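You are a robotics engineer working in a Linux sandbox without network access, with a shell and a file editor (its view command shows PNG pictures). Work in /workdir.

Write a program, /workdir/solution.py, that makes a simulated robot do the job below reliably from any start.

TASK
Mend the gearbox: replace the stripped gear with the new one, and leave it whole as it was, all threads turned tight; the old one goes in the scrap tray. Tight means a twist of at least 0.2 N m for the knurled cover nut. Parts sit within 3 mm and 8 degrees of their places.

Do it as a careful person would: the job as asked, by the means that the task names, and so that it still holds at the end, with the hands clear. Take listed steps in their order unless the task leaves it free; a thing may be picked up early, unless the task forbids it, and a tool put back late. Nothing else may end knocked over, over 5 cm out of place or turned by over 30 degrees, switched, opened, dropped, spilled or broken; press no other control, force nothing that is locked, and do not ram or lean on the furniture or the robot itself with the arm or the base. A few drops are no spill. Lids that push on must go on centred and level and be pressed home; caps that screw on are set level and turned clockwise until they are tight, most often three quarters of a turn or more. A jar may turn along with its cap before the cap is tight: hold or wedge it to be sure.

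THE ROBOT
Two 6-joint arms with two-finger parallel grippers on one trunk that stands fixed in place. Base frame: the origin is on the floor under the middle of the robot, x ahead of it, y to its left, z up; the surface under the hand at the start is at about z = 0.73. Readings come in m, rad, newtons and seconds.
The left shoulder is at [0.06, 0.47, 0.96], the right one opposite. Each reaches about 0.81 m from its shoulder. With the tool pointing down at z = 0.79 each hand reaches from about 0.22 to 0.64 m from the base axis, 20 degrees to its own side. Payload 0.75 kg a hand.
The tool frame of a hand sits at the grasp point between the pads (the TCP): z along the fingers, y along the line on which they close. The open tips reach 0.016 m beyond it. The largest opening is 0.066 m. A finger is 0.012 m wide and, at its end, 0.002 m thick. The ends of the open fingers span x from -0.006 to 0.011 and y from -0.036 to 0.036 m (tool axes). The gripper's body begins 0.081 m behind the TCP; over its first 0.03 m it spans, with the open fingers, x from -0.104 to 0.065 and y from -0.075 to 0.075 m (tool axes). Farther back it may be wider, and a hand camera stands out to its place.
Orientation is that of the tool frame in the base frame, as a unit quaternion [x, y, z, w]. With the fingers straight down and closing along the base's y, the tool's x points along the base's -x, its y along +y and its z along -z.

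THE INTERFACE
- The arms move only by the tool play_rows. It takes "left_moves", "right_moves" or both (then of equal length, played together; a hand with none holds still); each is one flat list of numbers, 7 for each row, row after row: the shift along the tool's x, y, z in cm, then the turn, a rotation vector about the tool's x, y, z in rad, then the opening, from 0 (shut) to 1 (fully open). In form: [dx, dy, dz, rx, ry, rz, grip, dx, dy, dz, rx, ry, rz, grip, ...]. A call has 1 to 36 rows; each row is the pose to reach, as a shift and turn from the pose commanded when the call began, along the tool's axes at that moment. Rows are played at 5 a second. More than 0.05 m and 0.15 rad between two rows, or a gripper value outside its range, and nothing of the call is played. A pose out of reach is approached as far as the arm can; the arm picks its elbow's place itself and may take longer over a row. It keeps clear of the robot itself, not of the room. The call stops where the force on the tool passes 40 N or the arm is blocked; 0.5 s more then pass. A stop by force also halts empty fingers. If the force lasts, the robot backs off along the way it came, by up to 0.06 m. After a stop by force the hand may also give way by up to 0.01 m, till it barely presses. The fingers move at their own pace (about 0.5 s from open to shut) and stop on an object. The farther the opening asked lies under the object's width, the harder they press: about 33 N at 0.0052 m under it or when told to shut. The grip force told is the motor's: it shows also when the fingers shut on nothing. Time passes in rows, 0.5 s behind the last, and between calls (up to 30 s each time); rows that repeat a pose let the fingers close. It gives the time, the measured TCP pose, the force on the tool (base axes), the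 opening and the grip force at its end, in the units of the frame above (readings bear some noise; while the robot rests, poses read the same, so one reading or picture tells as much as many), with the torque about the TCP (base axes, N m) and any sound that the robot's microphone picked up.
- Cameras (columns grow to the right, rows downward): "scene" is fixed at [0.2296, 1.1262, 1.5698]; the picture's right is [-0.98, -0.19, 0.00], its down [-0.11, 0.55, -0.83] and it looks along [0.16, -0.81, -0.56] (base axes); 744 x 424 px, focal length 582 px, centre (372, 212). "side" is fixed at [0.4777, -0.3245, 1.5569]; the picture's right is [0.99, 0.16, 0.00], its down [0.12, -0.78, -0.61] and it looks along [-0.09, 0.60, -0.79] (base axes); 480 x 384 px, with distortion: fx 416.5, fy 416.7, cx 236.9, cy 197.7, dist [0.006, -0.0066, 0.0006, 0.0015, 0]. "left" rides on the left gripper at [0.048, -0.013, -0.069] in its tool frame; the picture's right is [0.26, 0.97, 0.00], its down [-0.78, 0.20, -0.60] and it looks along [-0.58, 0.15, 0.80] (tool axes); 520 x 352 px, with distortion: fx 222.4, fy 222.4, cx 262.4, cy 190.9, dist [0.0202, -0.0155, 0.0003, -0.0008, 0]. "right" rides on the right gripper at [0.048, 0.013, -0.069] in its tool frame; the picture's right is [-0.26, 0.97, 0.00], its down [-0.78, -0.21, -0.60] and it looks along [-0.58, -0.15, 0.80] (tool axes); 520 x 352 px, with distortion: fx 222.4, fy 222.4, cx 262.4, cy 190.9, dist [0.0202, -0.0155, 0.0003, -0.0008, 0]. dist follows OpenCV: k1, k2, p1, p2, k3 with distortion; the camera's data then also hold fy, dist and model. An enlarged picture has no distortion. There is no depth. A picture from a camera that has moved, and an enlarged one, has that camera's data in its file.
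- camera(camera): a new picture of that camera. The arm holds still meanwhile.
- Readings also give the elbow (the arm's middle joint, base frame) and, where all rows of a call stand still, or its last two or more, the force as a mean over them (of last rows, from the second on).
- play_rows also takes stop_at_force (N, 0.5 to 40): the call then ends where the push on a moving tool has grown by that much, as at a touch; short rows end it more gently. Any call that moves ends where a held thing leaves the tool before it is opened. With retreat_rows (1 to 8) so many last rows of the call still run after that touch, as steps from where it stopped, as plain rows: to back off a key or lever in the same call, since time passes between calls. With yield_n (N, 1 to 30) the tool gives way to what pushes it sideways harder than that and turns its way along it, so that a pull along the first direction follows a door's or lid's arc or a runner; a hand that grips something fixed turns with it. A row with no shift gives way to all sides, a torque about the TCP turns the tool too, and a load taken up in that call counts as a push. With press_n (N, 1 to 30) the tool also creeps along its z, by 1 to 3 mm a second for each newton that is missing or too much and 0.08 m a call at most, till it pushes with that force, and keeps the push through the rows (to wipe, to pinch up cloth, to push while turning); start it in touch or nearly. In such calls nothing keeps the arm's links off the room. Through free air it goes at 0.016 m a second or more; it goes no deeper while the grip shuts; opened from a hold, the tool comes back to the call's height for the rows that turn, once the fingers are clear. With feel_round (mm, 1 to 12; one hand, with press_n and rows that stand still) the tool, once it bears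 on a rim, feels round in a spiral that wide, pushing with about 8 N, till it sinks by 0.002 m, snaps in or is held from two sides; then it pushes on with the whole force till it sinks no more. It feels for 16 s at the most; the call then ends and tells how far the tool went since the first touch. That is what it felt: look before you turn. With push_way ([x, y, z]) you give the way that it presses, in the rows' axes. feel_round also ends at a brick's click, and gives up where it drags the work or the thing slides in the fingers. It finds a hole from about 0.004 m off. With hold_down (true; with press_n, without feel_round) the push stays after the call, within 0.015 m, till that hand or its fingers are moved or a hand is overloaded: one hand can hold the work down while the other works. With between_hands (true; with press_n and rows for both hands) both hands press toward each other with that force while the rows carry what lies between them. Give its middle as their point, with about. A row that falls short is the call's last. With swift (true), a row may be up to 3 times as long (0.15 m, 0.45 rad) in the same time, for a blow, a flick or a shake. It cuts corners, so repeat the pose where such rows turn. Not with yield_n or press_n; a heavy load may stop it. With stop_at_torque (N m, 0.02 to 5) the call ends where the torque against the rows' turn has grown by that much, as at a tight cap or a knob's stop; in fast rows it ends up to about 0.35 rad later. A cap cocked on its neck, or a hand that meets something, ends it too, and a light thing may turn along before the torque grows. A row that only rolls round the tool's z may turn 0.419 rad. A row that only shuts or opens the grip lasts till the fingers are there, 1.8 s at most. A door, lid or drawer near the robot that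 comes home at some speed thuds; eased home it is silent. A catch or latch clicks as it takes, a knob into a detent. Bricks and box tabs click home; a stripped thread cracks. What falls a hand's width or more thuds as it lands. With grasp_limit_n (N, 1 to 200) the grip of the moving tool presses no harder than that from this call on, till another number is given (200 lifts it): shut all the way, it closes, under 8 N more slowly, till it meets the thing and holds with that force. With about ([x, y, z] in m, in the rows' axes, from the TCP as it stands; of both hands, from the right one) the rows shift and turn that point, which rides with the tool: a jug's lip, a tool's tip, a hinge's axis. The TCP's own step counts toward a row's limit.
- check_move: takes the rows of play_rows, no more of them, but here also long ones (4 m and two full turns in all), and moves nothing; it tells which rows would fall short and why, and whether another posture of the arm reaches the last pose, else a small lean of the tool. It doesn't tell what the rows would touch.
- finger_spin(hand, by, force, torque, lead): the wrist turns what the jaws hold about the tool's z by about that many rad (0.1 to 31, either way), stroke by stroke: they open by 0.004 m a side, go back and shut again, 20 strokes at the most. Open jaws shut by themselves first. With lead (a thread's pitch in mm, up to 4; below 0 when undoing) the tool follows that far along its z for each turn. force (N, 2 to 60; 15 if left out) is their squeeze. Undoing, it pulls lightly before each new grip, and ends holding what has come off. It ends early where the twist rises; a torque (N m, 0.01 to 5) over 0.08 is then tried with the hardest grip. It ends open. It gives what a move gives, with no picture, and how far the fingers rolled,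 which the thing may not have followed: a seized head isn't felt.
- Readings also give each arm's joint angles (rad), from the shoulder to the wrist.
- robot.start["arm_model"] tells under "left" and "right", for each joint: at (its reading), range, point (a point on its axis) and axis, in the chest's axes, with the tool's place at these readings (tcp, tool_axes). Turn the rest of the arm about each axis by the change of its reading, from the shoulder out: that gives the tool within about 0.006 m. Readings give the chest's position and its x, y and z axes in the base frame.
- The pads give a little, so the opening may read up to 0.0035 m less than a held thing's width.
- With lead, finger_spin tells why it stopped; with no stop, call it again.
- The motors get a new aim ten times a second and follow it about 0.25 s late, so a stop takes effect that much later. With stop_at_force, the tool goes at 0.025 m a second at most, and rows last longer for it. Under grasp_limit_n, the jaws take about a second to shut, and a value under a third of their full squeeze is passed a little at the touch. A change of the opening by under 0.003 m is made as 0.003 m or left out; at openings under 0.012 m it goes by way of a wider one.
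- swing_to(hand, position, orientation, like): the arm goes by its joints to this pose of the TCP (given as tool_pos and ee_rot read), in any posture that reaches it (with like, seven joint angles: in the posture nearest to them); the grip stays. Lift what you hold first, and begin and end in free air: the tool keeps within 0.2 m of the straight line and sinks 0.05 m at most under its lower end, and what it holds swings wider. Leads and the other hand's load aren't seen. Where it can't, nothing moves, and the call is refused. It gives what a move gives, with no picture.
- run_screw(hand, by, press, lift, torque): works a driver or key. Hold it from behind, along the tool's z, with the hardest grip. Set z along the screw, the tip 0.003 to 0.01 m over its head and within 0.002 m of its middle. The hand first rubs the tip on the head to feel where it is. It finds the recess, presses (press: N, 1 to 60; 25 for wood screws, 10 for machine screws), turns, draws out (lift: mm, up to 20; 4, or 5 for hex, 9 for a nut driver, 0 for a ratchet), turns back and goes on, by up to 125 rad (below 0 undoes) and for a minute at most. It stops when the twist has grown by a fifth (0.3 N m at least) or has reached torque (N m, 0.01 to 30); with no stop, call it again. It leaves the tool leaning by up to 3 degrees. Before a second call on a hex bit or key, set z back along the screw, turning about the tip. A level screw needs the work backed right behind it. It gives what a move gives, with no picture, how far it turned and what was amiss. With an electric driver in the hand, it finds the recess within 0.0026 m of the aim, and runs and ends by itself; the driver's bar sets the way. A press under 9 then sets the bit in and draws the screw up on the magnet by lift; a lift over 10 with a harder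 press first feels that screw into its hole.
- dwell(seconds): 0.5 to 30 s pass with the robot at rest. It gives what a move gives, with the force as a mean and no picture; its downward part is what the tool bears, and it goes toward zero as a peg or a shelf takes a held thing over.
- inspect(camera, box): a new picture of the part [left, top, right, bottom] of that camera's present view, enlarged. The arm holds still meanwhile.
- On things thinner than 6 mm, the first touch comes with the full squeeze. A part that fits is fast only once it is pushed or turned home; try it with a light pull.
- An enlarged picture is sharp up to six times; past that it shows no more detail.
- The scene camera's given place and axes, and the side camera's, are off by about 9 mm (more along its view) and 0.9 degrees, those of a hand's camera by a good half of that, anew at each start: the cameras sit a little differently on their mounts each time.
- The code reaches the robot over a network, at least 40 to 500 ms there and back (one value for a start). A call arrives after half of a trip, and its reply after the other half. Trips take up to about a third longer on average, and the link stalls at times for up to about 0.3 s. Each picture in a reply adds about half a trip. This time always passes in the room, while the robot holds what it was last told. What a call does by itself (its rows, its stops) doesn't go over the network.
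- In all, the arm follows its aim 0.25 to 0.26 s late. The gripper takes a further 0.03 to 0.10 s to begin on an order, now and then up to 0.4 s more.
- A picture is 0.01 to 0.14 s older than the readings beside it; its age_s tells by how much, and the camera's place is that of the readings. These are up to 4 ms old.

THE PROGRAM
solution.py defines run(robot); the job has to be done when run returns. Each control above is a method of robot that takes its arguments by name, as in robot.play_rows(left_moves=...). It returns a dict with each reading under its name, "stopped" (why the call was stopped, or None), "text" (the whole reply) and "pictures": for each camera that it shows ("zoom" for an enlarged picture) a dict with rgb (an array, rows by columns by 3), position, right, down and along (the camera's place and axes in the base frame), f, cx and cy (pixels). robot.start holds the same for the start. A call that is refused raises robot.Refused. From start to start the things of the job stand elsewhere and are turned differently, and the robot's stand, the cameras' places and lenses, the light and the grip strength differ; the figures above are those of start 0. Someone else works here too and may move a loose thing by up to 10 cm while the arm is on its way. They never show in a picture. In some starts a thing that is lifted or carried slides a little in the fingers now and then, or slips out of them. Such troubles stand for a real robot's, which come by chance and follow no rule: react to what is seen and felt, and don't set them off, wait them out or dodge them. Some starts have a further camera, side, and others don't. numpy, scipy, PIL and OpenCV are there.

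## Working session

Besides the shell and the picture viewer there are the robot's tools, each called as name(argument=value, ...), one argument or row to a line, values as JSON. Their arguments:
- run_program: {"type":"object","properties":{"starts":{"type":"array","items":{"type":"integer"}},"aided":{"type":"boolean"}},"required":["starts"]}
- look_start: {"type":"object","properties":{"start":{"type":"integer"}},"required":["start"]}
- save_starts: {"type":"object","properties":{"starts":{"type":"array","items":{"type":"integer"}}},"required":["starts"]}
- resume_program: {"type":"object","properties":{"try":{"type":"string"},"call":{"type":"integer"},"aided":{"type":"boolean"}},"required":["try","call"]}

Start 0 reads:
t: 0.0
left_tool_pos: [0.2922, 0.4193, 1.0754]
left_ee_rot: [0.0, 1.0, 0.002, -0.006]
left_force: [0.5, -0.4, -0.8]
left_ft_torque: [0.02, 0.01, 0.01]
left_grip_width: 0.0659
left_grip_force: 0.1
left_joint angles: [0.216, -0.391, 0.0, 1.913, -0.002, 1.634, 0.215]
left_elbow: [0.0021, 0.4831, 1.2601]
right_tool_pos: [0.2847, 0.0453, 0.9657]
right_ee_rot: [-0.002, 1.0, -0.009, -0.004]
right_force: [-1.7, -2.1, -0.9]
right_ft_torque: [0.08, -0.05, 0.01]
right_grip_width: 0.0659
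right_grip_force: 0.0
right_joint angles: [1.159, 0.916, 0.0, 0.417, 0.002, 1.827, 1.155]
right_elbow: [0.1699, -0.2189, 1.095]
chest position: [0.0001, -0.0, 0.96]
chest axes: [[1.0, 0.0, 0.0], [0.0, 1.0, 0.0], [0.0, 0.0, 1.0]]
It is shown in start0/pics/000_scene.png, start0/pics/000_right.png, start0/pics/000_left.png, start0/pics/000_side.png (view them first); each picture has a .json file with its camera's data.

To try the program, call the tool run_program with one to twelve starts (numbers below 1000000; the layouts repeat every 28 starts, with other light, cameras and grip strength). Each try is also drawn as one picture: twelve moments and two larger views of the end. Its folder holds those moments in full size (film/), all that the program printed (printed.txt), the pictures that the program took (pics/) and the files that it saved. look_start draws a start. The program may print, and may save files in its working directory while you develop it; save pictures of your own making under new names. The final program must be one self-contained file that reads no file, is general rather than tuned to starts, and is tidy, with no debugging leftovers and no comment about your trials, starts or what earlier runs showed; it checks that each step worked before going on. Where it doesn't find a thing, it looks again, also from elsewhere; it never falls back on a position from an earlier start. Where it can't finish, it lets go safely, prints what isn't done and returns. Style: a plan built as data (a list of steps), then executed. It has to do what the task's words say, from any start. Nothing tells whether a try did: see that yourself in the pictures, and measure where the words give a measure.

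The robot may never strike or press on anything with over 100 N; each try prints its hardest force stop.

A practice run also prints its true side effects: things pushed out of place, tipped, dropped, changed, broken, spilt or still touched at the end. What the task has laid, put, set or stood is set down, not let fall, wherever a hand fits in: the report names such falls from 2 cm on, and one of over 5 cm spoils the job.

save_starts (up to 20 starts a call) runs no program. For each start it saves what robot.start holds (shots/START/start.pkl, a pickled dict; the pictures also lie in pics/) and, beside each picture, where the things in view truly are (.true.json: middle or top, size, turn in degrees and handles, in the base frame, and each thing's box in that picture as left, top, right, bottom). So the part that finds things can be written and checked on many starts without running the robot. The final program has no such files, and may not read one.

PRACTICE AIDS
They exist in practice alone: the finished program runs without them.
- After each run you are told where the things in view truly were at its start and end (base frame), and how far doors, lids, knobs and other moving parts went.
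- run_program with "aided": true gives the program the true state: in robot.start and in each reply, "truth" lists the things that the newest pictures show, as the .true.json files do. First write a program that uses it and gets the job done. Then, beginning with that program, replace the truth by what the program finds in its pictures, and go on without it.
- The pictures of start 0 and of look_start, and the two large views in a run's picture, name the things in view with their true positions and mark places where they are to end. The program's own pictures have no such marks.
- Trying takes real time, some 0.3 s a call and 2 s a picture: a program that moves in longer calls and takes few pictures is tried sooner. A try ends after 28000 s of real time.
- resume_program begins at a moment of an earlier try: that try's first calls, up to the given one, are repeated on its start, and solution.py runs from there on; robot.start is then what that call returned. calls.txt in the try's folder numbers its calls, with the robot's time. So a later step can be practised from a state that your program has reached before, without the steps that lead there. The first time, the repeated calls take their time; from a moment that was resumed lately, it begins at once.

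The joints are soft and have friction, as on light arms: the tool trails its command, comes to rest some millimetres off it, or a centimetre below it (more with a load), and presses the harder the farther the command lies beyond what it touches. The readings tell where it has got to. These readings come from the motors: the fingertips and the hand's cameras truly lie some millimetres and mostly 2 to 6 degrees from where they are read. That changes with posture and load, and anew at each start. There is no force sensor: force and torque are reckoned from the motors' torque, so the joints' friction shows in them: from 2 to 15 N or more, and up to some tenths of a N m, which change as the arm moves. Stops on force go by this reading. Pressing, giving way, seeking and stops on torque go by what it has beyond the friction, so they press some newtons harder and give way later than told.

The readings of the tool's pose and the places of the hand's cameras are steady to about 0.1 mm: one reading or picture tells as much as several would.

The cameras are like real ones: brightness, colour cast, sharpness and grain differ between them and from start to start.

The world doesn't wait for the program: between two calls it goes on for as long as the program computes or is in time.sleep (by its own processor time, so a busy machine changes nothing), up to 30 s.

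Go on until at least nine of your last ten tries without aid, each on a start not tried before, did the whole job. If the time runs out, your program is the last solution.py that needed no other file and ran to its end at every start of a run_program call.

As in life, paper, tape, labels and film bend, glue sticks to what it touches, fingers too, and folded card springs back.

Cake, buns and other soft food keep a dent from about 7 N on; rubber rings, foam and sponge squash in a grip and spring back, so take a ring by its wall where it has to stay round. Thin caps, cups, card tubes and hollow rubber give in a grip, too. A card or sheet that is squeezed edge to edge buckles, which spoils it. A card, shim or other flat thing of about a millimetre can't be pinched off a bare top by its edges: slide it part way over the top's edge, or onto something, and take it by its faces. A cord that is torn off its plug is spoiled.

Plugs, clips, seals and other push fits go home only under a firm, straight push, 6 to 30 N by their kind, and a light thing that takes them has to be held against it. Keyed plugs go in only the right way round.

```bash
cd /workdir; ls -laR . | head -50; for f in start0/pics/*.json; do echo $f; cat $f; echo; done; nproc; free -g; python3 -V
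```

```text
.:
total 16
drwxr-xr-x  4 agent agent 4096 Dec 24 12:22 .
drwxr-xr-x 22 root  root  4096 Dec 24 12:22 ..
drwxr-xr-x  2 agent agent 4096 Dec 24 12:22 pics
drwxr-xr-x  3 agent agent 4096 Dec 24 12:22 start0

./pics:
total 8
drwxr-xr-x 2 agent agent 4096 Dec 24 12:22 .
drwxr-xr-x 4 agent agent 4096 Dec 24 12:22 ..

./start0:
total 12
drwxr-xr-x 3 agent agent 4096 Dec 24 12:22 .
drwxr-xr-x 4 agent agent 4096 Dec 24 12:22 ..
drwxr-xr-x 2 agent agent 4096 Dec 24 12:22 pics

./start0/pics:
total 1232
drwxr-xr-x 2 agent agent   4096 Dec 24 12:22 .
drwxr-xr-x 3 agent agent   4096 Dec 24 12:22 ..
-rw-r--r-- 1 agent agent    276 Jan  1  1970 000_left.json
-rw-r--r-- 1 agent agent 231551 Jan  1  1970 000_left.png
-rw-r--r-- 1 agent agent    278 Jan  1  1970 000_right.json
-rw-r--r-- 1 agent agent 253651 Jan  1  1970 000_right.png
-rw-r--r-- 1 agent agent    197 Jan  1  1970 000_scene.json
-rw-r--r-- 1 agent agent 453278 Jan  1  1970 000_scene.png
-rw-r--r-- 1 agent agent    274 Jan  1  1970 000_side.json
-rw-r--r-- 1 agent agent 294738 Jan  1  1970 000_side.png
start0/pics/000_left.json
{"position": [0.2451, 0.4053, 1.1459], "right": [-0.2555, 0.9668, 0.0082], "down": [0.7828, 0.202, 0.5887], "along": [0.5675, 0.1568, -0.8083], "f": 222.4, "cx": 262.4, "cy": 190.9, "fy": 222.4, "dist": [0.0202, -0.0155, 0.0003, -0.0008, 0], "model": "radial", "age_s": 0.036}
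start0/pics/000_right.json
{"position": [0.2372, 0.0587, 1.035], "right": [0.2527, 0.9673, -0.0176], "down": [0.7813, -0.1934, 0.5935], "along": [0.5707, -0.1637, -0.8046], "f": 222.4, "cx": 262.4, "cy": 190.9, "fy": 222.4, "dist": [0.0202, -0.0155, 0.0003, -0.0008, 0], "model": "radial", "age_s": 0.019}
start0/pics/000_scene.json
{"position": [0.2296, 1.1262, 1.5698], "right": [-0.9815, -0.1914, 0.0], "down": [-0.107, 0.5489, -0.829], "along": [0.1586, -0.8137, -0.5593], "f": 582.5, "cx": 372.0, "cy": 212.0, "age_s": 0.049}
start0/pics/000_side.json
{"position": [0.4777, -0.3245, 1.5569], "right": [0.9878, 0.156, 0.0], "down": [0.1238, -0.7841, -0.6081], "along": [-0.0949, 0.6007, -0.7938], "f": 416.5, "cx": 236.9, "cy": 197.7, "fy": 416.7, "dist": [0.006, -0.0066, 0.0006, 0.0015, 0], "model": "radial", "age_s": 0.022}
2
               total        used        free      shared  buff/cache   available
Mem:               3           0           3           0           0           3
Swap:              0           0           0
Python 3.13.15
```

View /workdir/start0/pics/000_scene.png

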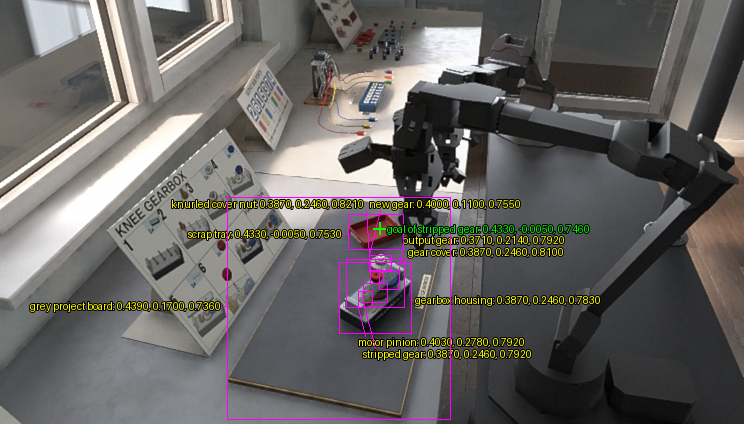

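View /workdir/start0/pics/000_right.png

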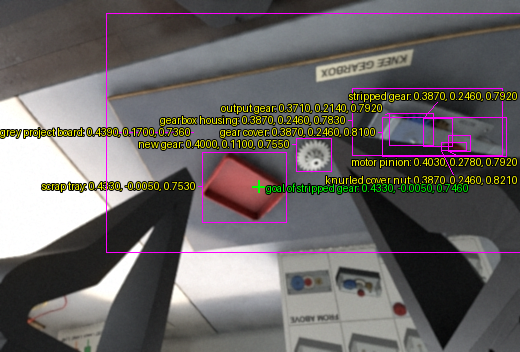

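View /workdir/start0/pics/000_left.png

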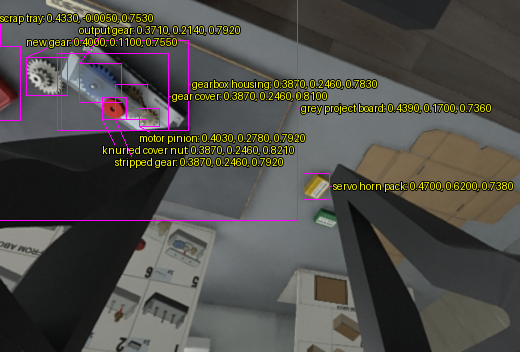

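View /workdir/start0/pics/000_side.png

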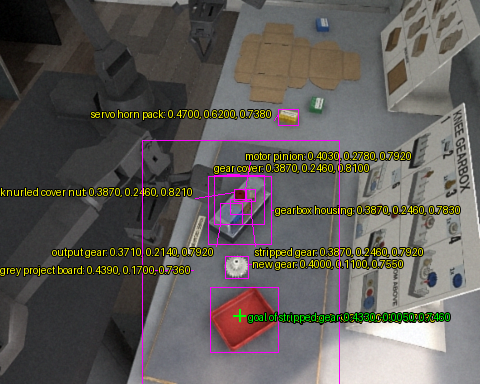

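save_starts(
  starts=[0,1,2,3,4,5,6,7,8,9,10,11,12,13,14,15,16,17,18,19],
)

```text
shots/0: start.pkl, pics/000_scene.true.json, pics/000_right.true.json, pics/000_left.true.json, pics/000_side.true.json
shots/1: start.pkl, pics/000_scene.true.json, pics/000_right.true.json, pics/000_left.true.json, pics/000_side.true.json
shots/2: start.pkl, pics/000_scene.true.json, pics/000_right.true.json, pics/000_left.true.json, pics/000_side.true.json
shots/3: start.pkl, pics/000_scene.true.json, pics/000_right.true.json, pics/000_left.true.json, pics/000_side.true.json
shots/4: start.pkl, pics/000_scene.true.json, pics/000_right.true.json, pics/000_left.true.json, pics/000_side.true.json
shots/5: start.pkl, pics/000_scene.true.json, pics/000_right.true.json, pics/000_left.true.json, pics/000_side.true.json
shots/6: start.pkl, pics/000_scene.true.json, pics/000_right.true.json, pics/000_left.true.json, pics/000_side.true.json
shots/7: start.pkl, pics/000_scene.true.json, pics/000_right.true.json, pics/000_left.true.json, pics/000_side.true.json
shots/8: start.pkl, pics/000_scene.true.json, pics/000_right.true.json, pics/000_left.true.json, pics/000_side.true.json
shots/9: start.pkl, pics/000_scene.true.json, pics/000_right.true.json, pics/000_left.true.json, pics/000_side.true.json
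shots/10: start.pkl, pics/000_scene.true.json, pics/000_right.true.json, pics/000_left.true.json, pics/000_side.true.json
shots/11: start.pkl, pics/000_scene.true.json, pics/000_right.true.json, pics/000_left.true.json, pics/000_side.true.json
shots/12: start.pkl, pics/000_scene.true.json, pics/000_right.true.json, pics/000_left.true.json, pics/000_side.true.json
shots/13: start.pkl, pics/000_scene.true.json, pics/000_right.true.json, pics/000_left.true.json, pics/000_side.true.json
shots/14: start.pkl, pics/000_scene.true.json, pics/000_right.true.json, pics/000_left.true.json, pics/000_side.true.json
shots/15: start.pkl, pics/000_scene.true.json, pics/000_right.true.json, pics/000_left.true.json, pics/000_side.true.json
shots/16: start.pkl, pics/000_scene.true.json, pics/000_right.true.json, pics/000_left.true.json, pics/000_side.true.json
shots/17: start.pkl, pics/000_scene.true.json, pics/000_right.true.json, pics/000_left.true.json, pics/000_side.true.json
shots/18: start.pkl, pics/000_scene.true.json, pics/000_right.true.json, pics/000_left.true.json, pics/000_side.true.json
shots/19: start.pkl, pics/000_scene.true.json, pics/000_right.true.json, pics/000_left.true.json, pics/000_side.true.json
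```

save_starts(
  starts=[20,21,22,23,24,25,26,27],
)

```text
shots/20: start.pkl, pics/000_scene.true.json, pics/000_right.true.json, pics/000_left.true.json, pics/000_side.true.json
shots/21: start.pkl, pics/000_scene.true.json, pics/000_right.true.json, pics/000_left.true.json, pics/000_side.true.json
shots/22: start.pkl, pics/000_scene.true.json, pics/000_right.true.json, pics/000_left.true.json, pics/000_side.true.json
shots/23: start.pkl, pics/000_scene.true.json, pics/000_right.true.json, pics/000_left.true.json, pics/000_side.true.json
shots/24: start.pkl, pics/000_scene.true.json, pics/000_right.true.json, pics/000_left.true.json, pics/000_side.true.json
shots/25: start.pkl, pics/000_scene.true.json, pics/000_right.true.json, pics/000_left.true.json, pics/000_side.true.json
shots/26: start.pkl, pics/000_scene.true.json, pics/000_right.true.json, pics/000_left.true.json, pics/000_side.true.json
shots/27: start.pkl, pics/000_scene.true.json, pics/000_right.true.json, pics/000_left.true.json, pics/000_side.true.json
```

```bash
cd /workdir; ls shots/0 shots/0/pics; cat shots/0/pics/000_scene.true.json; echo; python3 -c "
import pickle
d=pickle.load(open('shots/0/start.pkl','rb'))
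for k,v in d.items():
    if k=='pictures':
        for kk,vv in v.items(): print(kk,{a:(b if a!='rgb' else b.shape) for a,b in vv.items()})
    else: print(k,':',v)
"; pip list 2>/dev/null
```

```text
shots/0:
pics
start.pkl

shots/0/pics:
000_left.json
000_left.png
000_left.true.json
000_right.json
000_right.png
000_right.true.json
000_scene.json
000_scene.png
000_scene.true.json
000_side.json
000_side.png
000_side.true.json
{"time_s": 0.0, "things": [{"name": "gearbox housing", "centre": [0.387, 0.246, 0.783], "size": [0.152, 0.07, 0.082], "yaw": -117.0, "tilt": 0, "foot_top_z": [0.742, 0.824], "box": [339, 262, 411, 333]}, {"name": "gear cover", "centre": [0.387, 0.246, 0.81], "size": [0.148, 0.038, 0.008], "yaw": -117.0, "tilt": 0, "foot_top_z": [0.806, 0.814], "box": [346, 259, 404, 307]}, {"name": "motor pinion", "centre": [0.403, 0.278, 0.792], "size": [0.027, 0.027, 0.026], "yaw": -117.0, "tilt": 0, "foot_top_z": [0.779, 0.805], "box": [358, 291, 372, 307]}, {"name": "new gear", "centre": [0.4, 0.11, 0.755], "size": [0.051, 0.051, 0.026], "yaw": -79.0, "tilt": 0, "foot_top_z": [0.742, 0.768], "box": [369, 255, 391, 271]}, {"name": "output gear", "centre": [0.371, 0.214, 0.792], "size": [0.051, 0.051, 0.026], "yaw": -117.0, "tilt": 0, "foot_top_z": [0.779, 0.805], "box": [379, 270, 399, 289]}, {"name": "knurled cover nut", "centre": [0.387, 0.246, 0.821], "size": [0.026, 0.026, 0.015], "yaw": -117.0, "tilt": 0, "foot_top_z": [0.814, 0.829], "box": [370, 270, 383, 283]}, {"name": "stripped gear", "centre": [0.387, 0.246, 0.792], "size": [0.051, 0.051, 0.026], "yaw": -117.0, "tilt": 0, "foot_top_z": [0.779, 0.805], "box": [363, 283, 387, 302]}, {"name": "scrap", "top": [0.433, -0.005, 0.746], "size": [0.079, 0.104], "yaw": 132.0}, {"name": "scrap tray", "centre":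 [0.433, -0.005, 0.753], "size": [0.085, 0.11, 0.022], "yaw": 132.0, "tilt": 0, "foot_top_z": [0.742, 0.764], "box": [348, 214, 403, 249]}, {"name": "grey project board", "centre": [0.439, 0.17, 0.736], "size": [0.64, 0.32, 0.012], "yaw": -93.0, "tilt": 0, "foot_top_z": [0.73, 0.742], "box": [227, 197, 450, 419]}, {"name": "servo horn pack", "centre": [0.47, 0.62, 0.738], "size": [0.05, 0.036, 0.017], "yaw": -12.0, "tilt": 0, "foot_top_z": [0.73, 0.747]}]}
stopped : None
text : t: 0.0
left_tool_pos: [0.2922, 0.4193, 1.0754]
left_ee_rot: [0.0, 1.0, 0.002, -0.006]
left_force: [0.5, -0.4, -0.8]
left_ft_torque: [0.02, 0.01, 0.01]
left_grip_width: 0.0659
left_grip_force: 0.1
left_joint angles: [0.216, -0.391, 0.0, 1.913, -0.002, 1.634, 0.215]
left_elbow: [0.0021, 0.4831, 1.2601]
right_tool_pos: [0.2847, 0.0453, 0.9657]
right_ee_rot: [-0.002, 1.0, -0.009, -0.004]
right_force: [-1.7, -2.1, -0.9]
right_ft_torque: [0.08, -0.05, 0.01]
right_grip_width: 0.0659
right_grip_force: 0.0
right_joint angles: [1.159, 0.916, 0.0, 0.417, 0.002, 1.827, 1.155]
right_elbow: [0.1699, -0.2189, 1.095]
chest position: [0.0001, -0.0, 0.96]
chest axes: [[1.0, 0.0, 0.0], [0.0, 1.0, 0.0], [0.0, 0.0, 1.0]]
t : 0.0
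left_tool_pos : [0.2922, 0.4193, 1.0754]
left_ee_rot : [0.0, 1.0, 0.002, -0.006]
left_force : [0.5, -0.4, -0.8]
left_ft_torque : [0.02, 0.01, 0.01]
left_grip_width : 0.0659
left_grip_force : 0.1
left_joint angles : [0.216, -0.391, 0.0, 1.913, -0.002, 1.634, 0.215]
left_elbow : [0.0021, 0.4831, 1.2601]
right_tool_pos : [0.2847, 0.0453, 0.9657]
right_ee_rot : [-0.002, 1.0, -0.009, -0.004]
right_force : [-1.7, -2.1, -0.9]
right_ft_torque : [0.08, -0.05, 0.01]
right_grip_width : 0.0659
right_grip_force : 0.0
right_joint angles : [1.159, 0.916, 0.0, 0.417, 0.002, 1.827, 1.155]
right_elbow : [0.1699, -0.2189, 1.095]
chest position : [0.0001, -0.0, 0.96]
chest axes : [[1.0, 0.0, 0.0], [0.0, 1.0, 0.0], [0.0, 0.0, 1.0]]
scene {'position': array([0.2296, 1.1262, 1.5698]), 'right': array([-0.9815, -0.1914,  0.    ]), 'down': array([-0.107 ,  0.5489, -0.829 ]), 'along': array([ 0.1586, -0.8137, -0.5593]), 'f': 582.5, 'cx': 372.0, 'cy': 212.0, 'age_s': 0.049, 'rgb': (424, 744, 3)}
right {'position': array([0.2372, 0.0587, 1.035 ]), 'right': array([ 0.2527,  0.9673, -0.0176]), 'down': array([ 0.7813, -0.1934,  0.5935]), 'along': array([ 0.5707, -0.1637, -0.8046]), 'f': 222.4, 'cx': 262.4, 'cy': 190.9, 'fy': 222.4, 'dist': array([ 0.0202, -0.0155,  0.0003, -0.0008,  0.    ]), 'model': 'radial', 'age_s': 0.019, 'rgb': (352, 520, 3)}
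left {'position': array([0.2451, 0.4053, 1.1459]), 'right': array([-0.2555,  0.9668,  0.0082]), 'down': array([0.7828, 0.202 , 0.5887]), 'along': array([ 0.5675,  0.1568, -0.8083]), 'f': 222.4, 'cx': 262.4, 'cy': 190.9, 'fy': 222.4, 'dist': array([ 0.0202, -0.0155,  0.0003, -0.0008,  0.    ]), 'model': 'radial', 'age_s': 0.036, 'rgb': (352, 520, 3)}
side {'position': array([ 0.4777, -0.3245,  1.5569]), 'right': array([0.9878, 0.156 , 0.    ]), 'down': array([ 0.1238, -0.7841, -0.6081]), 'along': array([-0.0949,  0.6007, -0.7938]), 'f': 416.5, 'cx': 236.9, 'cy': 197.7, 'fy': 416.7, 'dist': array([ 0.006 , -0.0066,  0.0006,  0.0015,  0.    ]), 'model': 'radial', 'age_s': 0.022, 'rgb': (384, 480, 3)}
arm_model : {'left': {'at': [0.21555, -0.39165, 0.0, 1.91201, -0.00105, 1.63415, 0.21398], 'range': [[-3.05433, 3.05433], [-1.81514, 1.22173], [0.0, 0.0], [0.03491, 3.10669], [-3.05433, 3.05433], [-1.8326, 2.19911], [-3.05433, 3.05433]], 'point': [[0.06, 0.47, -0.0481], [0.06, 0.47, 0.0], [0.06, 0.47, 0.0], [0.0019, 0.4827, 0.3], [0.197, 0.44, 0.3101], [0.2946, 0.4186, 0.3151], [0.2933, 0.419, 0.2104]], 'axis': [[0.0, 0.0, -1.0], [0.214, 0.9768, 0.0], [0.0, 0.0, 0.0], [0.214, 0.9768, 0.0], [-0.9756, 0.2137, -0.0503], [0.2139, 0.9769, 0.001], [0.0124, -0.0037, 0.9999]], 'slides': [False, False, False, False, False, False, False], 'tcp': [0.2922, 0.4194, 0.1154], 'tool_axes': [[-0.9999, 0.0008, 0.0116], [0.0009, 1.0, 0.0037], [-0.0116, 0.0037, -0.9999]]}, 'right': {'at': [1.15925, 0.91682, 0.0, 0.41748, 0.00157, 1.82666, 1.15593], 'range': [[-3.05433, 3.05433], [-1.81514, 1.22173], [0.0, 0.0], [0.03491, 3.10669], [-3.05433, 3.05433], [-1.8326, 2.19911], [-3.05433, 3.05433]], 'point': [[0.06, -0.47, -0.048], [0.06, -0.47, 0.0], [0.06, -0.47, 0.0], [0.1698, -0.2186, 0.1352], [0.2475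, -0.0404, 0.1821], [0.2864, 0.0487, 0.2055], [0.2855, 0.0469, 0.1008]], 'axis': [[0.0, 0.0, 1.0], [-0.9165, 0.4001, 0.0], [0.0, 0.0, 0.0], [-0.9165, 0.4001, 0.0], [0.389, 0.891, 0.2343], [-0.9166, 0.3998, 0.0015], [-0.0092, -0.0172, -0.9998]], 'slides': [False, False, False, False, False, False, False], 'tcp': [0.2847, 0.0453, 0.0058], 'tool_axes': [[-1.0, -0.0028, 0.0084], [-0.0029, 0.9998, -0.0172], [-0.0084, -0.0172, -0.9998]]}}
```

```bash
cd /workdir; python3 -c "
import json,pickle,glob,numpy as np
for s in range(28):
    T={}
    for f in glob.glob(f'shots/{s}/pics/*.true.json'):
        for t in json.load(open(f))['things']: T[t['name']]=t
    d=pickle.load(open(f'shots/{s}/start.pkl','rb'))
    print(s, list(d['pictures']), 'L',d['left_tool_pos'],'R',d['right_tool_pos'],'chest',d['chest position'], 'sh',d['arm_model']['left']['point'][1], 'scene',d['pictures']['scene']['position'])
    for n,t in T.items():
        print('    ',n,t.get('centre',t.get('top')),t['size'],t['yaw'])
" > starts.txt; head -120 starts.txt; python3 -c "
import cv2,scipy,numpy,PIL; print(cv2.__version__,scipy.__version__,numpy.__version__,PIL.__version__)"; python3 -c "import matplotlib; print(matplotlib.__version__)"; python3 -c "import torch"; which gcc g++
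```

```text
0 ['scene', 'right', 'left', 'side'] L [0.2922, 0.4193, 1.0754] R [0.2847, 0.0453, 0.9657] chest [0.0001, -0.0, 0.96] sh [0.06, 0.47, 0.0] scene [0.2296 1.1262 1.5698]
     gearbox housing [0.387, 0.246, 0.783] [0.152, 0.07, 0.082] -117.0
     gear cover [0.387, 0.246, 0.81] [0.148, 0.038, 0.008] -117.0
     motor pinion [0.403, 0.278, 0.792] [0.027, 0.027, 0.026] -117.0
     new gear [0.4, 0.11, 0.755] [0.051, 0.051, 0.026] -79.0
     output gear [0.371, 0.214, 0.792] [0.051, 0.051, 0.026] -117.0
     knurled cover nut [0.387, 0.246, 0.821] [0.026, 0.026, 0.015] -117.0
     stripped gear [0.387, 0.246, 0.792] [0.051, 0.051, 0.026] -117.0
     scrap [0.433, -0.005, 0.746] [0.079, 0.104] 132.0
     scrap tray [0.433, -0.005, 0.753] [0.085, 0.11, 0.022] 132.0
     grey project board [0.439, 0.17, 0.736] [0.64, 0.32, 0.012] -93.0
     servo horn pack [0.47, 0.62, 0.738] [0.05, 0.036, 0.017] -12.0
1 ['scene', 'right', 'left', 'side'] L [0.3729, 0.2831, 1.0483] R [0.3517, -0.0157, 0.9667] chest [0.0001, 0.0, 0.9599] sh [0.06, 0.47, 0.0] scene [ 0.0219 -0.3562  1.5472]
     gearbox housing [0.324, 0.142, 0.783] [0.152, 0.07, 0.082] -122.0
     gear cover [0.324, 0.142, 0.81] [0.148, 0.038, 0.008] -122.0
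     motor pinion [0.344, 0.173, 0.792] [0.027, 0.027, 0.026] -122.0
     new gear [0.434, 0.201, 0.755] [0.051, 0.051, 0.026] 179.0
     output gear [0.305, 0.112, 0.792] [0.051, 0.051, 0.026] -122.0
     knurled cover nut [0.324, 0.142, 0.821] [0.026, 0.026, 0.015] -122.0
     stripped gear [0.324, 0.142, 0.792] [0.051, 0.051, 0.026] -122.0
     scrap [0.35, -0.052, 0.746] [0.079, 0.104] -86.0
     scrap tray [0.35, -0.052, 0.753] [0.085, 0.11, 0.022] -86.0
     grey project board [0.397, 0.152, 0.736] [0.64, 0.32, 0.012] -92.0
     gearbox leaflet [0.71, 0.025, 0.863] [0.42, 0.193, 0.265] -89.0
     servo horn pack [0.42, 0.57, 0.738] [0.05, 0.036, 0.017] -12.0
2 ['scene', 'right', 'left', 'side'] L [0.3912, 0.3391, 1.0617] R [0.3441, -0.0738, 0.9671] chest [0.0001, -0.0001, 0.9601] sh [0.06, 0.47, 0.0] scene [-0.0923 -0.4284  1.3343]
     gearbox housing [0.41, 0.143, 0.783] [0.152, 0.07, 0.082] -96.0
     gear cover [0.41, 0.143, 0.81] [0.148, 0.038, 0.008] -96.0
     motor pinion [0.413, 0.179, 0.792] [0.027, 0.027, 0.026] -96.0
     new gear [0.285, 0.19, 0.755] [0.051, 0.051, 0.026] 78.0
     output gear [0.406, 0.107, 0.792] [0.051, 0.051, 0.026] -96.0
     knurled cover nut [0.41, 0.143, 0.821] [0.026, 0.026, 0.015] -96.0
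     stripped gear [0.41, 0.143, 0.792] [0.051, 0.051, 0.026] -96.0
     scrap [0.352, -0.115, 0.746] [0.079, 0.104] -92.0
     scrap tray [0.352, -0.115, 0.753] [0.085, 0.11, 0.022] -92.0
     grey project board [0.351, 0.136, 0.736] [0.64, 0.32, 0.012] -92.0
     gearbox leaflet [0.648, 0.165, 0.863] [0.42, 0.193, 0.265] -88.0
     servo horn pack [0.37, 0.62, 0.738] [0.05, 0.036, 0.017] -12.0
3 ['scene', 'right', 'left', 'side'] L [0.3566, 0.2172, 1.0122] R [0.3925, -0.1387, 0.9682] chest [-0.0001, 0.0, 0.96] sh [0.06, 0.47, 0.0] scene [ 0.7426 -0.8035  1.7011]
     gearbox housing [0.436, 0.083, 0.783] [0.152, 0.07, 0.082] -89.0
     gear cover [0.436, 0.083, 0.81] [0.148, 0.038, 0.008] -89.0
     motor pinion [0.435, 0.119, 0.792] [0.027, 0.027, 0.026] -89.0
     new gear [0.518, -0.037, 0.755] [0.051, 0.051, 0.026] 143.0
     output gear [0.437, 0.048, 0.792] [0.051, 0.051, 0.026] -89.0
     knurled cover nut [0.436, 0.083, 0.821] [0.026, 0.026, 0.015] -89.0
     stripped gear [0.436, 0.083, 0.792] [0.051, 0.051, 0.026] -89.0
     scrap [0.59, -0.142, 0.746] [0.079, 0.104] 148.0
     grey project board [0.45, 0.026, 0.736] [0.64, 0.32, 0.012] -41.0
     scrap tray [0.59, -0.142, 0.753] [0.085, 0.11, 0.022] 148.0
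     boxed gyro board [0.152, 0.484, 0.738] [0.054, 0.038, 0.017] -51.0
     gearbox leaflet [0.749, 0.211, 0.863] [0.42, 0.193, 0.265] -46.0
4 ['scene', 'right', 'left', 'side'] L [0.4123, 0.4183, 1.0167] R [0.2877, 0.0143, 0.9662] chest [-0.0001, 0.0001, 0.9601] sh [0.06, 0.47, 0.0] scene [ 0.3122 -0.8588  1.6174]
     gearbox housing [0.372, 0.192, 0.783] [0.152, 0.07, 0.082] -63.0
     gear cover [0.372, 0.192, 0.81] [0.148, 0.038, 0.008] -63.0
     motor pinion [0.356, 0.224, 0.792] [0.027, 0.027, 0.026] -63.0
     new gear [0.417, 0.034, 0.755] [0.051, 0.051, 0.026] 45.0
     output gear [0.389, 0.16, 0.792] [0.051, 0.051, 0.026] -63.0
     knurled cover nut [0.372, 0.192, 0.821] [0.026, 0.026, 0.015] -63.0
     stripped gear [0.372, 0.192, 0.792] [0.051, 0.051, 0.026] -63.0
     scrap [0.375, -0.112, 0.746] [0.079, 0.104] -91.0
     grey project board [0.367, 0.138, 0.736] [0.64, 0.32, 0.012] -91.0
     scrap tray [0.375, -0.112, 0.753] [0.085, 0.11, 0.022] -91.0
     servo horn pack [0.42, 0.57, 0.738] [0.05, 0.036, 0.017] -12.0
     boxed gyro board [0.5, 0.635, 0.738] [0.054, 0.038, 0.017] -96.0
4.12.0 1.16.1 2.3.5 12.3.0Traceback (most recent call last):
  File "<string>", line 10, in <module>
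    print('    ',n,t.get('centre',t.get('top')),t['size'],t['yaw'])
                                                ~^^^^^^^^
KeyError: 'size'
Traceback (most recent call last):
  File "<string>", line 1, in <module>
    import matplotlib; print(matplotlib.__version__)
    ^^^^^^^^^^^^^^^^^
ModuleNotFoundError: No module named 'matplotlib'
Traceback (most recent call last):
  File "<string>", line 1, in <module>
    import torch
ModuleNotFoundError: No module named 'torch'
which: no gcc in (/usr/local/sbin:/usr/local/bin:/usr/sbin:/usr/bin:/sbin:/bin)
which: no g++ in (/usr/local/sbin:/usr/local/bin:/usr/sbin:/usr/bin:/sbin:/bin)
```

```bash
cd /workdir; mkdir -p v; cat > mont.py <<'E'
import sys,cv2,numpy as np
def montage(ims,cols,out,labels=None):
    h=max(i.shape[0] for i in ims); w=max(i.shape[1] for i in ims)
    rows=(len(ims)+cols-1)//cols
    M=np.zeros((rows*h,cols*w,3),np.uint8)
    for k,i in enumerate(ims):
        if i.ndim==2: i=cv2.cvtColor(i,cv2.COLOR_GRAY2BGR)
        r,c=divmod(k,cols); M[r*h:r*h+i.shape[0],c*w:c*w+i.shape[1]]=i
        if labels: cv2.putText(M,str(labels[k]),(c*w+4,r*h+16),0,0.55,(0,255,255),1,cv2.LINE_AA)
    cv2.imwrite(out,M)
if __name__=='__main__':
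    out=sys.argv[1]; cols=int(sys.argv[2]); sc=float(sys.argv[3]); fs=sys.argv[4:]
    montage([cv2.resize(cv2.imread(f),None,fx=sc,fy=sc,interpolation=cv2.INTER_AREA if sc<1 else cv2.INTER_CUBIC) for f in fs],cols,out,['/'.join(f.split('/')[-3:]).replace('/pics','') for f in fs])
E
python3 mont.py v/a.png 3 0.8 $(for i in 0 1 2 3 4 5 6 7 8 9 10 11; do echo shots/$i/pics/000_scene.png; done)
```

```text
(no output)
```

View /workdir/v/a.png

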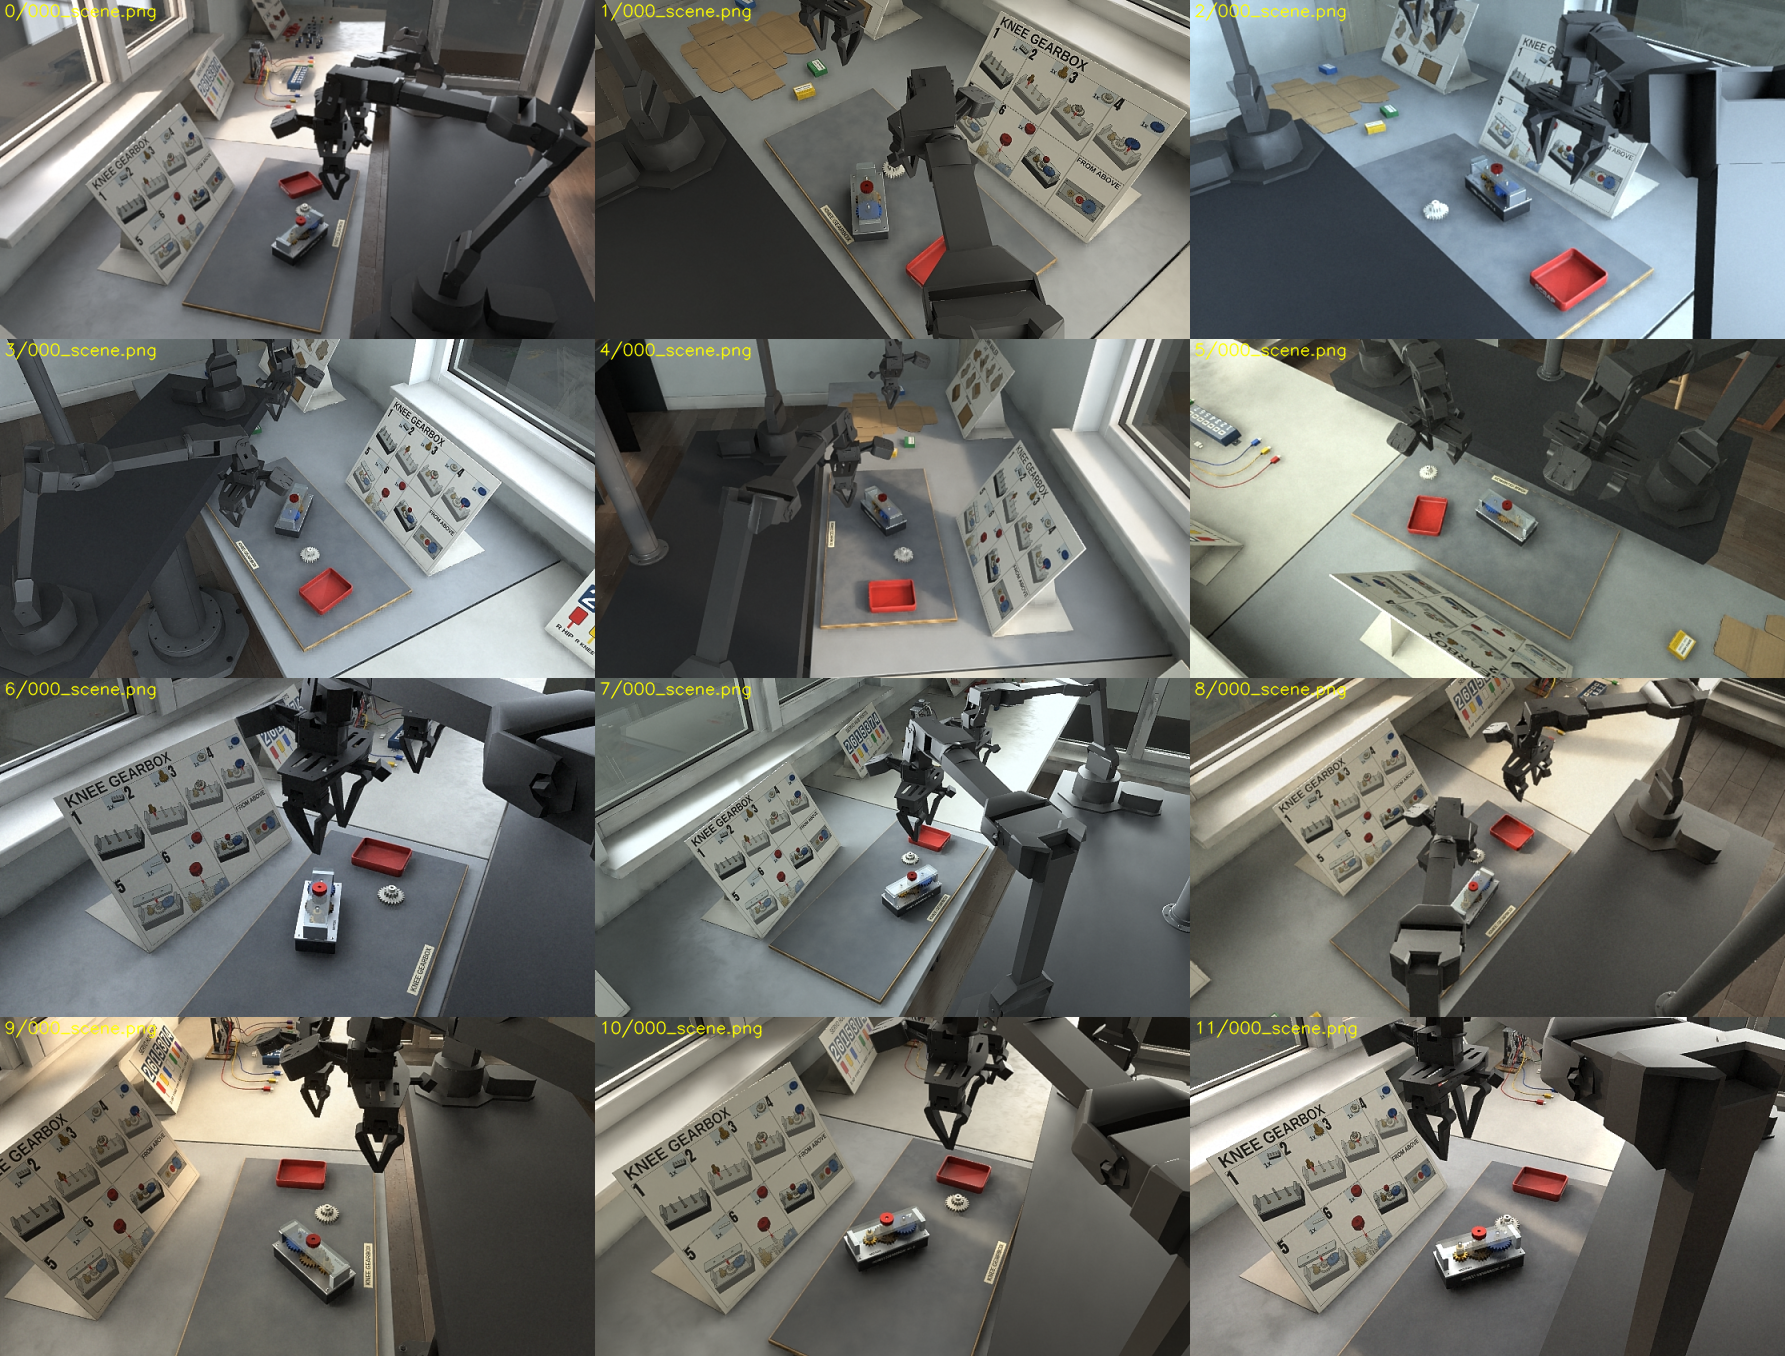

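```bash
cd /workdir; python3 -c "
import json,pickle,glob,numpy as np
for s in range(28):
    T={}
    for f in glob.glob(f'shots/{s}/pics/*.true.json'):
        for t in json.load(open(f))['things']: T[t['name']]=t
    d=pickle.load(open(f'shots/{s}/start.pkl','rb'))
    g=lambda n:(T[n]['centre'][:2]+[T[n]['yaw']]) if n in T else None
    print(s, len(d['pictures']),'H',g('gearbox housing'),'N',g('new gear'),'T',g('scrap tray'),'B',g('grey project board'),'Lf',g('gearbox leaflet'),'L',np.round(d['left_tool_pos'],2),'R',np.round(d['right_tool_pos'],2), T['gearbox housing']['size'],T['gearbox housing']['centre'][2])
    oth=[(n,t.get('centre')) for n,t in T.items() if n not in ('gearbox housing','new gear','scrap tray','grey project board','gearbox leaflet','gear cover','motor pinion','output gear','knurled cover nut','stripped gear','scrap')]
    print('      ',oth)
"
```

```text
0 4 H [0.387, 0.246, -117.0] N [0.4, 0.11, -79.0] T [0.433, -0.005, 132.0] B [0.439, 0.17, -93.0] Lf None L [0.29 0.42 1.08] R [0.28 0.05 0.97] [0.152, 0.07, 0.082] 0.783
       [('servo horn pack', [0.47, 0.62, 0.738])]
1 4 H [0.324, 0.142, -122.0] N [0.434, 0.201, 179.0] T [0.35, -0.052, -86.0] B [0.397, 0.152, -92.0] Lf [0.71, 0.025, -89.0] L [0.37 0.28 1.05] R [ 0.35 -0.02  0.97] [0.152, 0.07, 0.082] 0.783
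       [('servo horn pack', [0.42, 0.57, 0.738])]
2 4 H [0.41, 0.143, -96.0] N [0.285, 0.19, 78.0] T [0.352, -0.115, -92.0] B [0.351, 0.136, -92.0] Lf [0.648, 0.165, -88.0] L [0.39 0.34 1.06] R [ 0.34 -0.07  0.97] [0.152, 0.07, 0.082] 0.783
       [('servo horn pack', [0.37, 0.62, 0.738])]
3 4 H [0.436, 0.083, -89.0] N [0.518, -0.037, 143.0] T [0.59, -0.142, 148.0] B [0.45, 0.026, -41.0] Lf [0.749, 0.211, -46.0] L [0.36 0.22 1.01] R [ 0.39 -0.14  0.97] [0.152, 0.07, 0.082] 0.783
       [('boxed gyro board', [0.152, 0.484, 0.738])]
4 4 H [0.372, 0.192, -63.0] N [0.417, 0.034, 45.0] T [0.375, -0.112, -91.0] B [0.367, 0.138, -91.0] Lf [0.689, -0.021, -89.0] L [0.41 0.42 1.02] R [0.29 0.01 0.97] [0.152, 0.07, 0.082] 0.783
       [('servo horn pack', [0.42, 0.57, 0.738]), ('boxed gyro board', [0.5, 0.635, 0.738]), ('brown mailer right inner wall', [0.347, 0.666, 0.731]), ('brown mailer right wall top', [0.347, 0.7, 0.731]), ('brown mailer right outer wall', [0.347, 0.735, 0.731])]
5 4 H [0.308, 0.145, -97.0] N [0.282, -0.131, 7.0] T [0.404, -0.036, -66.0] B [0.336, 0.092, -88.0] Lf [0.633, 0.236, -89.0] L [0.37 0.31 1.09] R [0.35 0.   0.97] [0.152, 0.07, 0.082] 0.783
       []
6 4 H [0.425, 0.091, -70.0] N [0.332, -0.033, -90.0] T [0.388, -0.137, -90.0] B [0.376, 0.113, -90.0] Lf None L [0.35 0.23 1.05] R [ 0.33 -0.12  1.  ] [0.152, 0.07, 0.082] 0.783
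       []
7 4 H [0.411, 0.13, -114.0] N [0.487, -0.017, -66.0] T [0.475, -0.131, -93.0] B [0.478, 0.119, -93.0] Lf None L [0.33 0.25 1.08] R [ 0.34 -0.09  1.03] [0.152, 0.07, 0.082] 0.783
       []
8 4 H [0.334, 0.003, -84.0] N [0.421, -0.123, -111.0] T [0.388, -0.254, -92.0] B [0.388, -0.004, -92.0] Lf [0.74, -0.006, -86.0] L [0.34 0.07 0.97] R [ 0.31 -0.17  1.06] [0.152, 0.07, 0.082] 0.783
       []
9 4 H [0.382, 0.111, -44.0] N [0.365, -0.045, 47.0] T [0.431, -0.168, -90.0] B [0.423, 0.082, -90.0] Lf None L [0.3  0.19 1.08] R [ 0.4  -0.13  0.97] [0.152, 0.07, 0.082] 0.783
       []
10 4 H [0.41, 0.145, -133.0] N [0.312, -0.027, 74.0] T [0.321, -0.122, -93.0] B [0.345, 0.092, -93.0] Lf None L [0.29 0.2  1.1 ] R [ 0.28 -0.05  1.06] [0.152, 0.07, 0.082] 0.783
       []
11 4 H [0.353, 0.141, -133.0] N [0.35, 0.012, -140.0] T [0.332, -0.15, -89.0] B [0.317, 0.1, -89.0] Lf [0.639, 0.128, -93.0] L [0.34 0.24 1.07] R [ 0.29 -0.03  1.06] [0.152, 0.07, 0.082] 0.783
       []
12 4 H [0.329, 0.242, -86.0] N [0.322, 0.055, -55.0] T None B None Lf None L [0.31 0.46 1.06] R [ 0.4  -0.47  1.04] [0.152, 0.07, 0.082] 0.783
       [('red plug', [0.484, -0.56, 0.735]), ('yellow plug', [0.476, -0.616, 0.735]), ('servo horn pack', [0.37, 0.62, 0.738]), ('blue plug', [0.467, -0.672, 0.735]), ('red lead', [0.622, -0.672, 0.76]), ('boxed gyro board', [0.45, 0.685, 0.738]), ('brown mailer right inner wall', [0.297, 0.716, 0.731]), ('yellow lead', [0.599, -0.696, 0.748])]
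13 4 H [0.477, 0.078, -135.0] N [0.49, -0.046, 99.0] T [0.46, -0.164, -89.0] B [0.446, 0.086, -89.0] Lf None L [0.27 0.12 1.07] R [ 0.34 -0.09  1.04] [0.152, 0.07, 0.082] 0.783
       []
14 4 H [0.34, 0.108, -65.0] N [0.456, 0.108, 137.0] T [0.364, -0.131, -101.0] B [0.401, 0.11, -90.0] Lf None L [0.36 0.2  1.04] R [ 0.34 -0.07  1.03] [0.152, 0.07, 0.082] 0.783
       []
15 4 H [0.417, 0.322, -38.0] N [0.472, 0.061, 117.0] T [0.447, -0.044, -88.0] B [0.428, 0.205, -88.0] Lf None L [0.32 0.35 1.1 ] R [0.29 0.04 0.97] [0.152, 0.07, 0.082] 0.783
       []
16 4 H [0.357, -0.054, -139.0] N [0.438, -0.209, 12.0] T [0.411, -0.317, -91.0] B [0.406, -0.067, -91.0] Lf [0.721, 0.047, -100.0] L [0.35 0.03 0.97] R [ 0.35 -0.22  1.02] [0.152, 0.07, 0.082] 0.783
       []
17 4 H [0.449, 0.092, -121.0] N [0.354, -0.044, -86.0] T [0.416, -0.145, -86.0] B [0.388, 0.104, -86.0] Lf [0.744, -0.041, -103.0] L [0.32 0.16 1.03] R [ 0.34 -0.08  0.97] [0.152, 0.07, 0.082] 0.783
       []
18 4 H [0.421, 0.267, -128.0] N [0.449, 0.059, 15.0] T [0.354, 0.038, -3.0] B [0.385, 0.164, -92.0] Lf None L [0.3  0.41 1.07] R [0.29 0.01 0.97] [0.152, 0.07, 0.082] 0.783
       [('servo horn pack', [0.42, 0.62, 0.738])]
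19 4 H [0.377, 0.237, -111.0] N [0.39, 0.032, 110.0] T [0.362, -0.1, -88.0] B [0.342, 0.149, -88.0] Lf [0.669, 0.175, -89.0] L [0.38 0.37 1.09] R [0.29 0.02 0.97] [0.152, 0.07, 0.082] 0.783
       [('servo horn pack', [0.37, 0.62, 0.738])]
20 4 H [0.351, 0.11, -130.0] N [0.407, -0.018, 77.0] T [0.441, -0.127, -91.0] B [0.388, 0.023, -90.0] Lf [0.728, 0.03, -92.0] L [0.36 0.22 1.03] R [ 0.35 -0.06  1.02] [0.152, 0.07, 0.082] 0.783
       [('servo horn pack', [0.42, 0.52, 0.738])]
21 4 H [0.368, 0.136, -98.0] N [0.356, -0.063, 133.0] T [0.378, -0.243, -91.0] B [0.371, 0.007, -91.0] Lf [0.698, 0.103, -104.0] L [0.33 0.26 1.08] R [ 0.4  -0.12  0.97] [0.152, 0.07, 0.082] 0.783
       [('servo horn pack', [0.42, 0.52, 0.738])]
22 4 H [0.402, 0.206, -89.0] N [0.382, 0.05, 79.0] T [0.33, -0.125, -92.0] B [0.327, 0.125, -92.0] Lf [0.676, 0.183, -81.0] L [0.3  0.34 1.04] R [0.29 0.02 0.97] [0.152, 0.07, 0.082] 0.783
       [('servo horn pack', [0.37, 0.62, 0.738])]
23 4 H [0.336, 0.202, -93.0] N [0.415, 0.002, -114.0] T [0.367, -0.138, -86.0] B [0.341, 0.111, -86.0] Lf [0.659, 0.066, -91.0] L [0.41 0.35 1.03] R [ 0.29 -0.01  1.03] [0.152, 0.07, 0.082] 0.783
       [('servo horn pack', [0.37, 0.57, 0.738]), ('boxed gyro board', [0.45, 0.635, 0.738]), ('brown mailer right inner wall', [0.297, 0.666, 0.731])]
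24 4 H [0.384, 0.082, -125.0] N [0.33, -0.059, 69.0] T [0.364, -0.233, -89.0] B [0.349, 0.017, -89.0] Lf None L [0.26 0.13 1.09] R [ 0.27 -0.09  1.05] [0.152, 0.07, 0.082] 0.783
       []
25 4 H [0.337, 0.173, -137.0] N [0.306, -0.05, -147.0] T [0.329, -0.177, -94.0] B [0.338, 0.073, -94.0] Lf [0.661, 0.018, -85.0] L [0.41 0.36 1.03] R [ 0.29 -0.03  1.03] [0.152, 0.07, 0.082] 0.783
       [('servo horn pack', [0.37, 0.57, 0.738]), ('boxed gyro board', [0.45, 0.635, 0.738]), ('brown mailer right inner wall', [0.297, 0.666, 0.731])]
26 4 H [0.391, 0.01, -104.0] N [0.49, -0.116, 103.0] T [0.531, -0.003, 48.0] B [0.48, 0.007, -87.0] Lf None L [0.33 0.13 1.03] R [ 0.31 -0.16  1.06] [0.152, 0.07, 0.082] 0.783
       []
27 4 H [0.42, 0.089, -130.0] N [0.43, -0.086, 51.0] T [0.454, -0.2, -166.0] B [0.442, 0.001, -89.0] Lf None L [0.45 0.3  1.02] R [ 0.27 -0.09  1.07] [0.152, 0.07, 0.082] 0.783
       [('servo horn pack', [0.47, 0.47, 0.738]), ('boxed gyro board', [0.55, 0.535, 0.738]), ('brown mailer right inner wall', [0.397, 0.566, 0.731]), ('brown mailer right wall top', [0.397, 0.6, 0.731]), ('brown mailer right outer wall', [0.397, 0.635, 0.731]), ('brown mailer right back ear', [0.484, 0.645, 0.731])]
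```

```bash
cd /workdir; cat > solution.py <<'E'
import numpy as np, cv2
def proj(p,X):
    d=np.array(X)-p['position']; z=d@p['along']
    return p['cx']+p['f']*(d@p['right'])/z, p['cy']+p['f']*(d@p['down'])/z
def run(robot):
    s=robot.start
    print(s['truth'])
    print([a for a in dir(robot) if not a.startswith('_')])
    T={t['name']:t for t in s['truth']}
    for cam in ('scene','side'):
        if cam not in s['pictures']: continue
        p=s['pictures'][cam]
        for n,h in (('gearbox housing',55),('new gear',30)):
            u,v=proj(p,T[n]['centre'])
            r=robot.inspect(camera=cam,box=[int(u-h),int(v-h),int(u+h),int(v+h)])
            print(r['text']); print({k:(v if k!='rgb' else v.shape) for k,v in r['pictures']['zoom'].items()})
    for b in ([480,20,620,160],[600,50,740,200],[440,130,590,250],[560,160,700,290]):
        robot.inspect(camera='scene',box=b)
E
```

```text
(no output)
```

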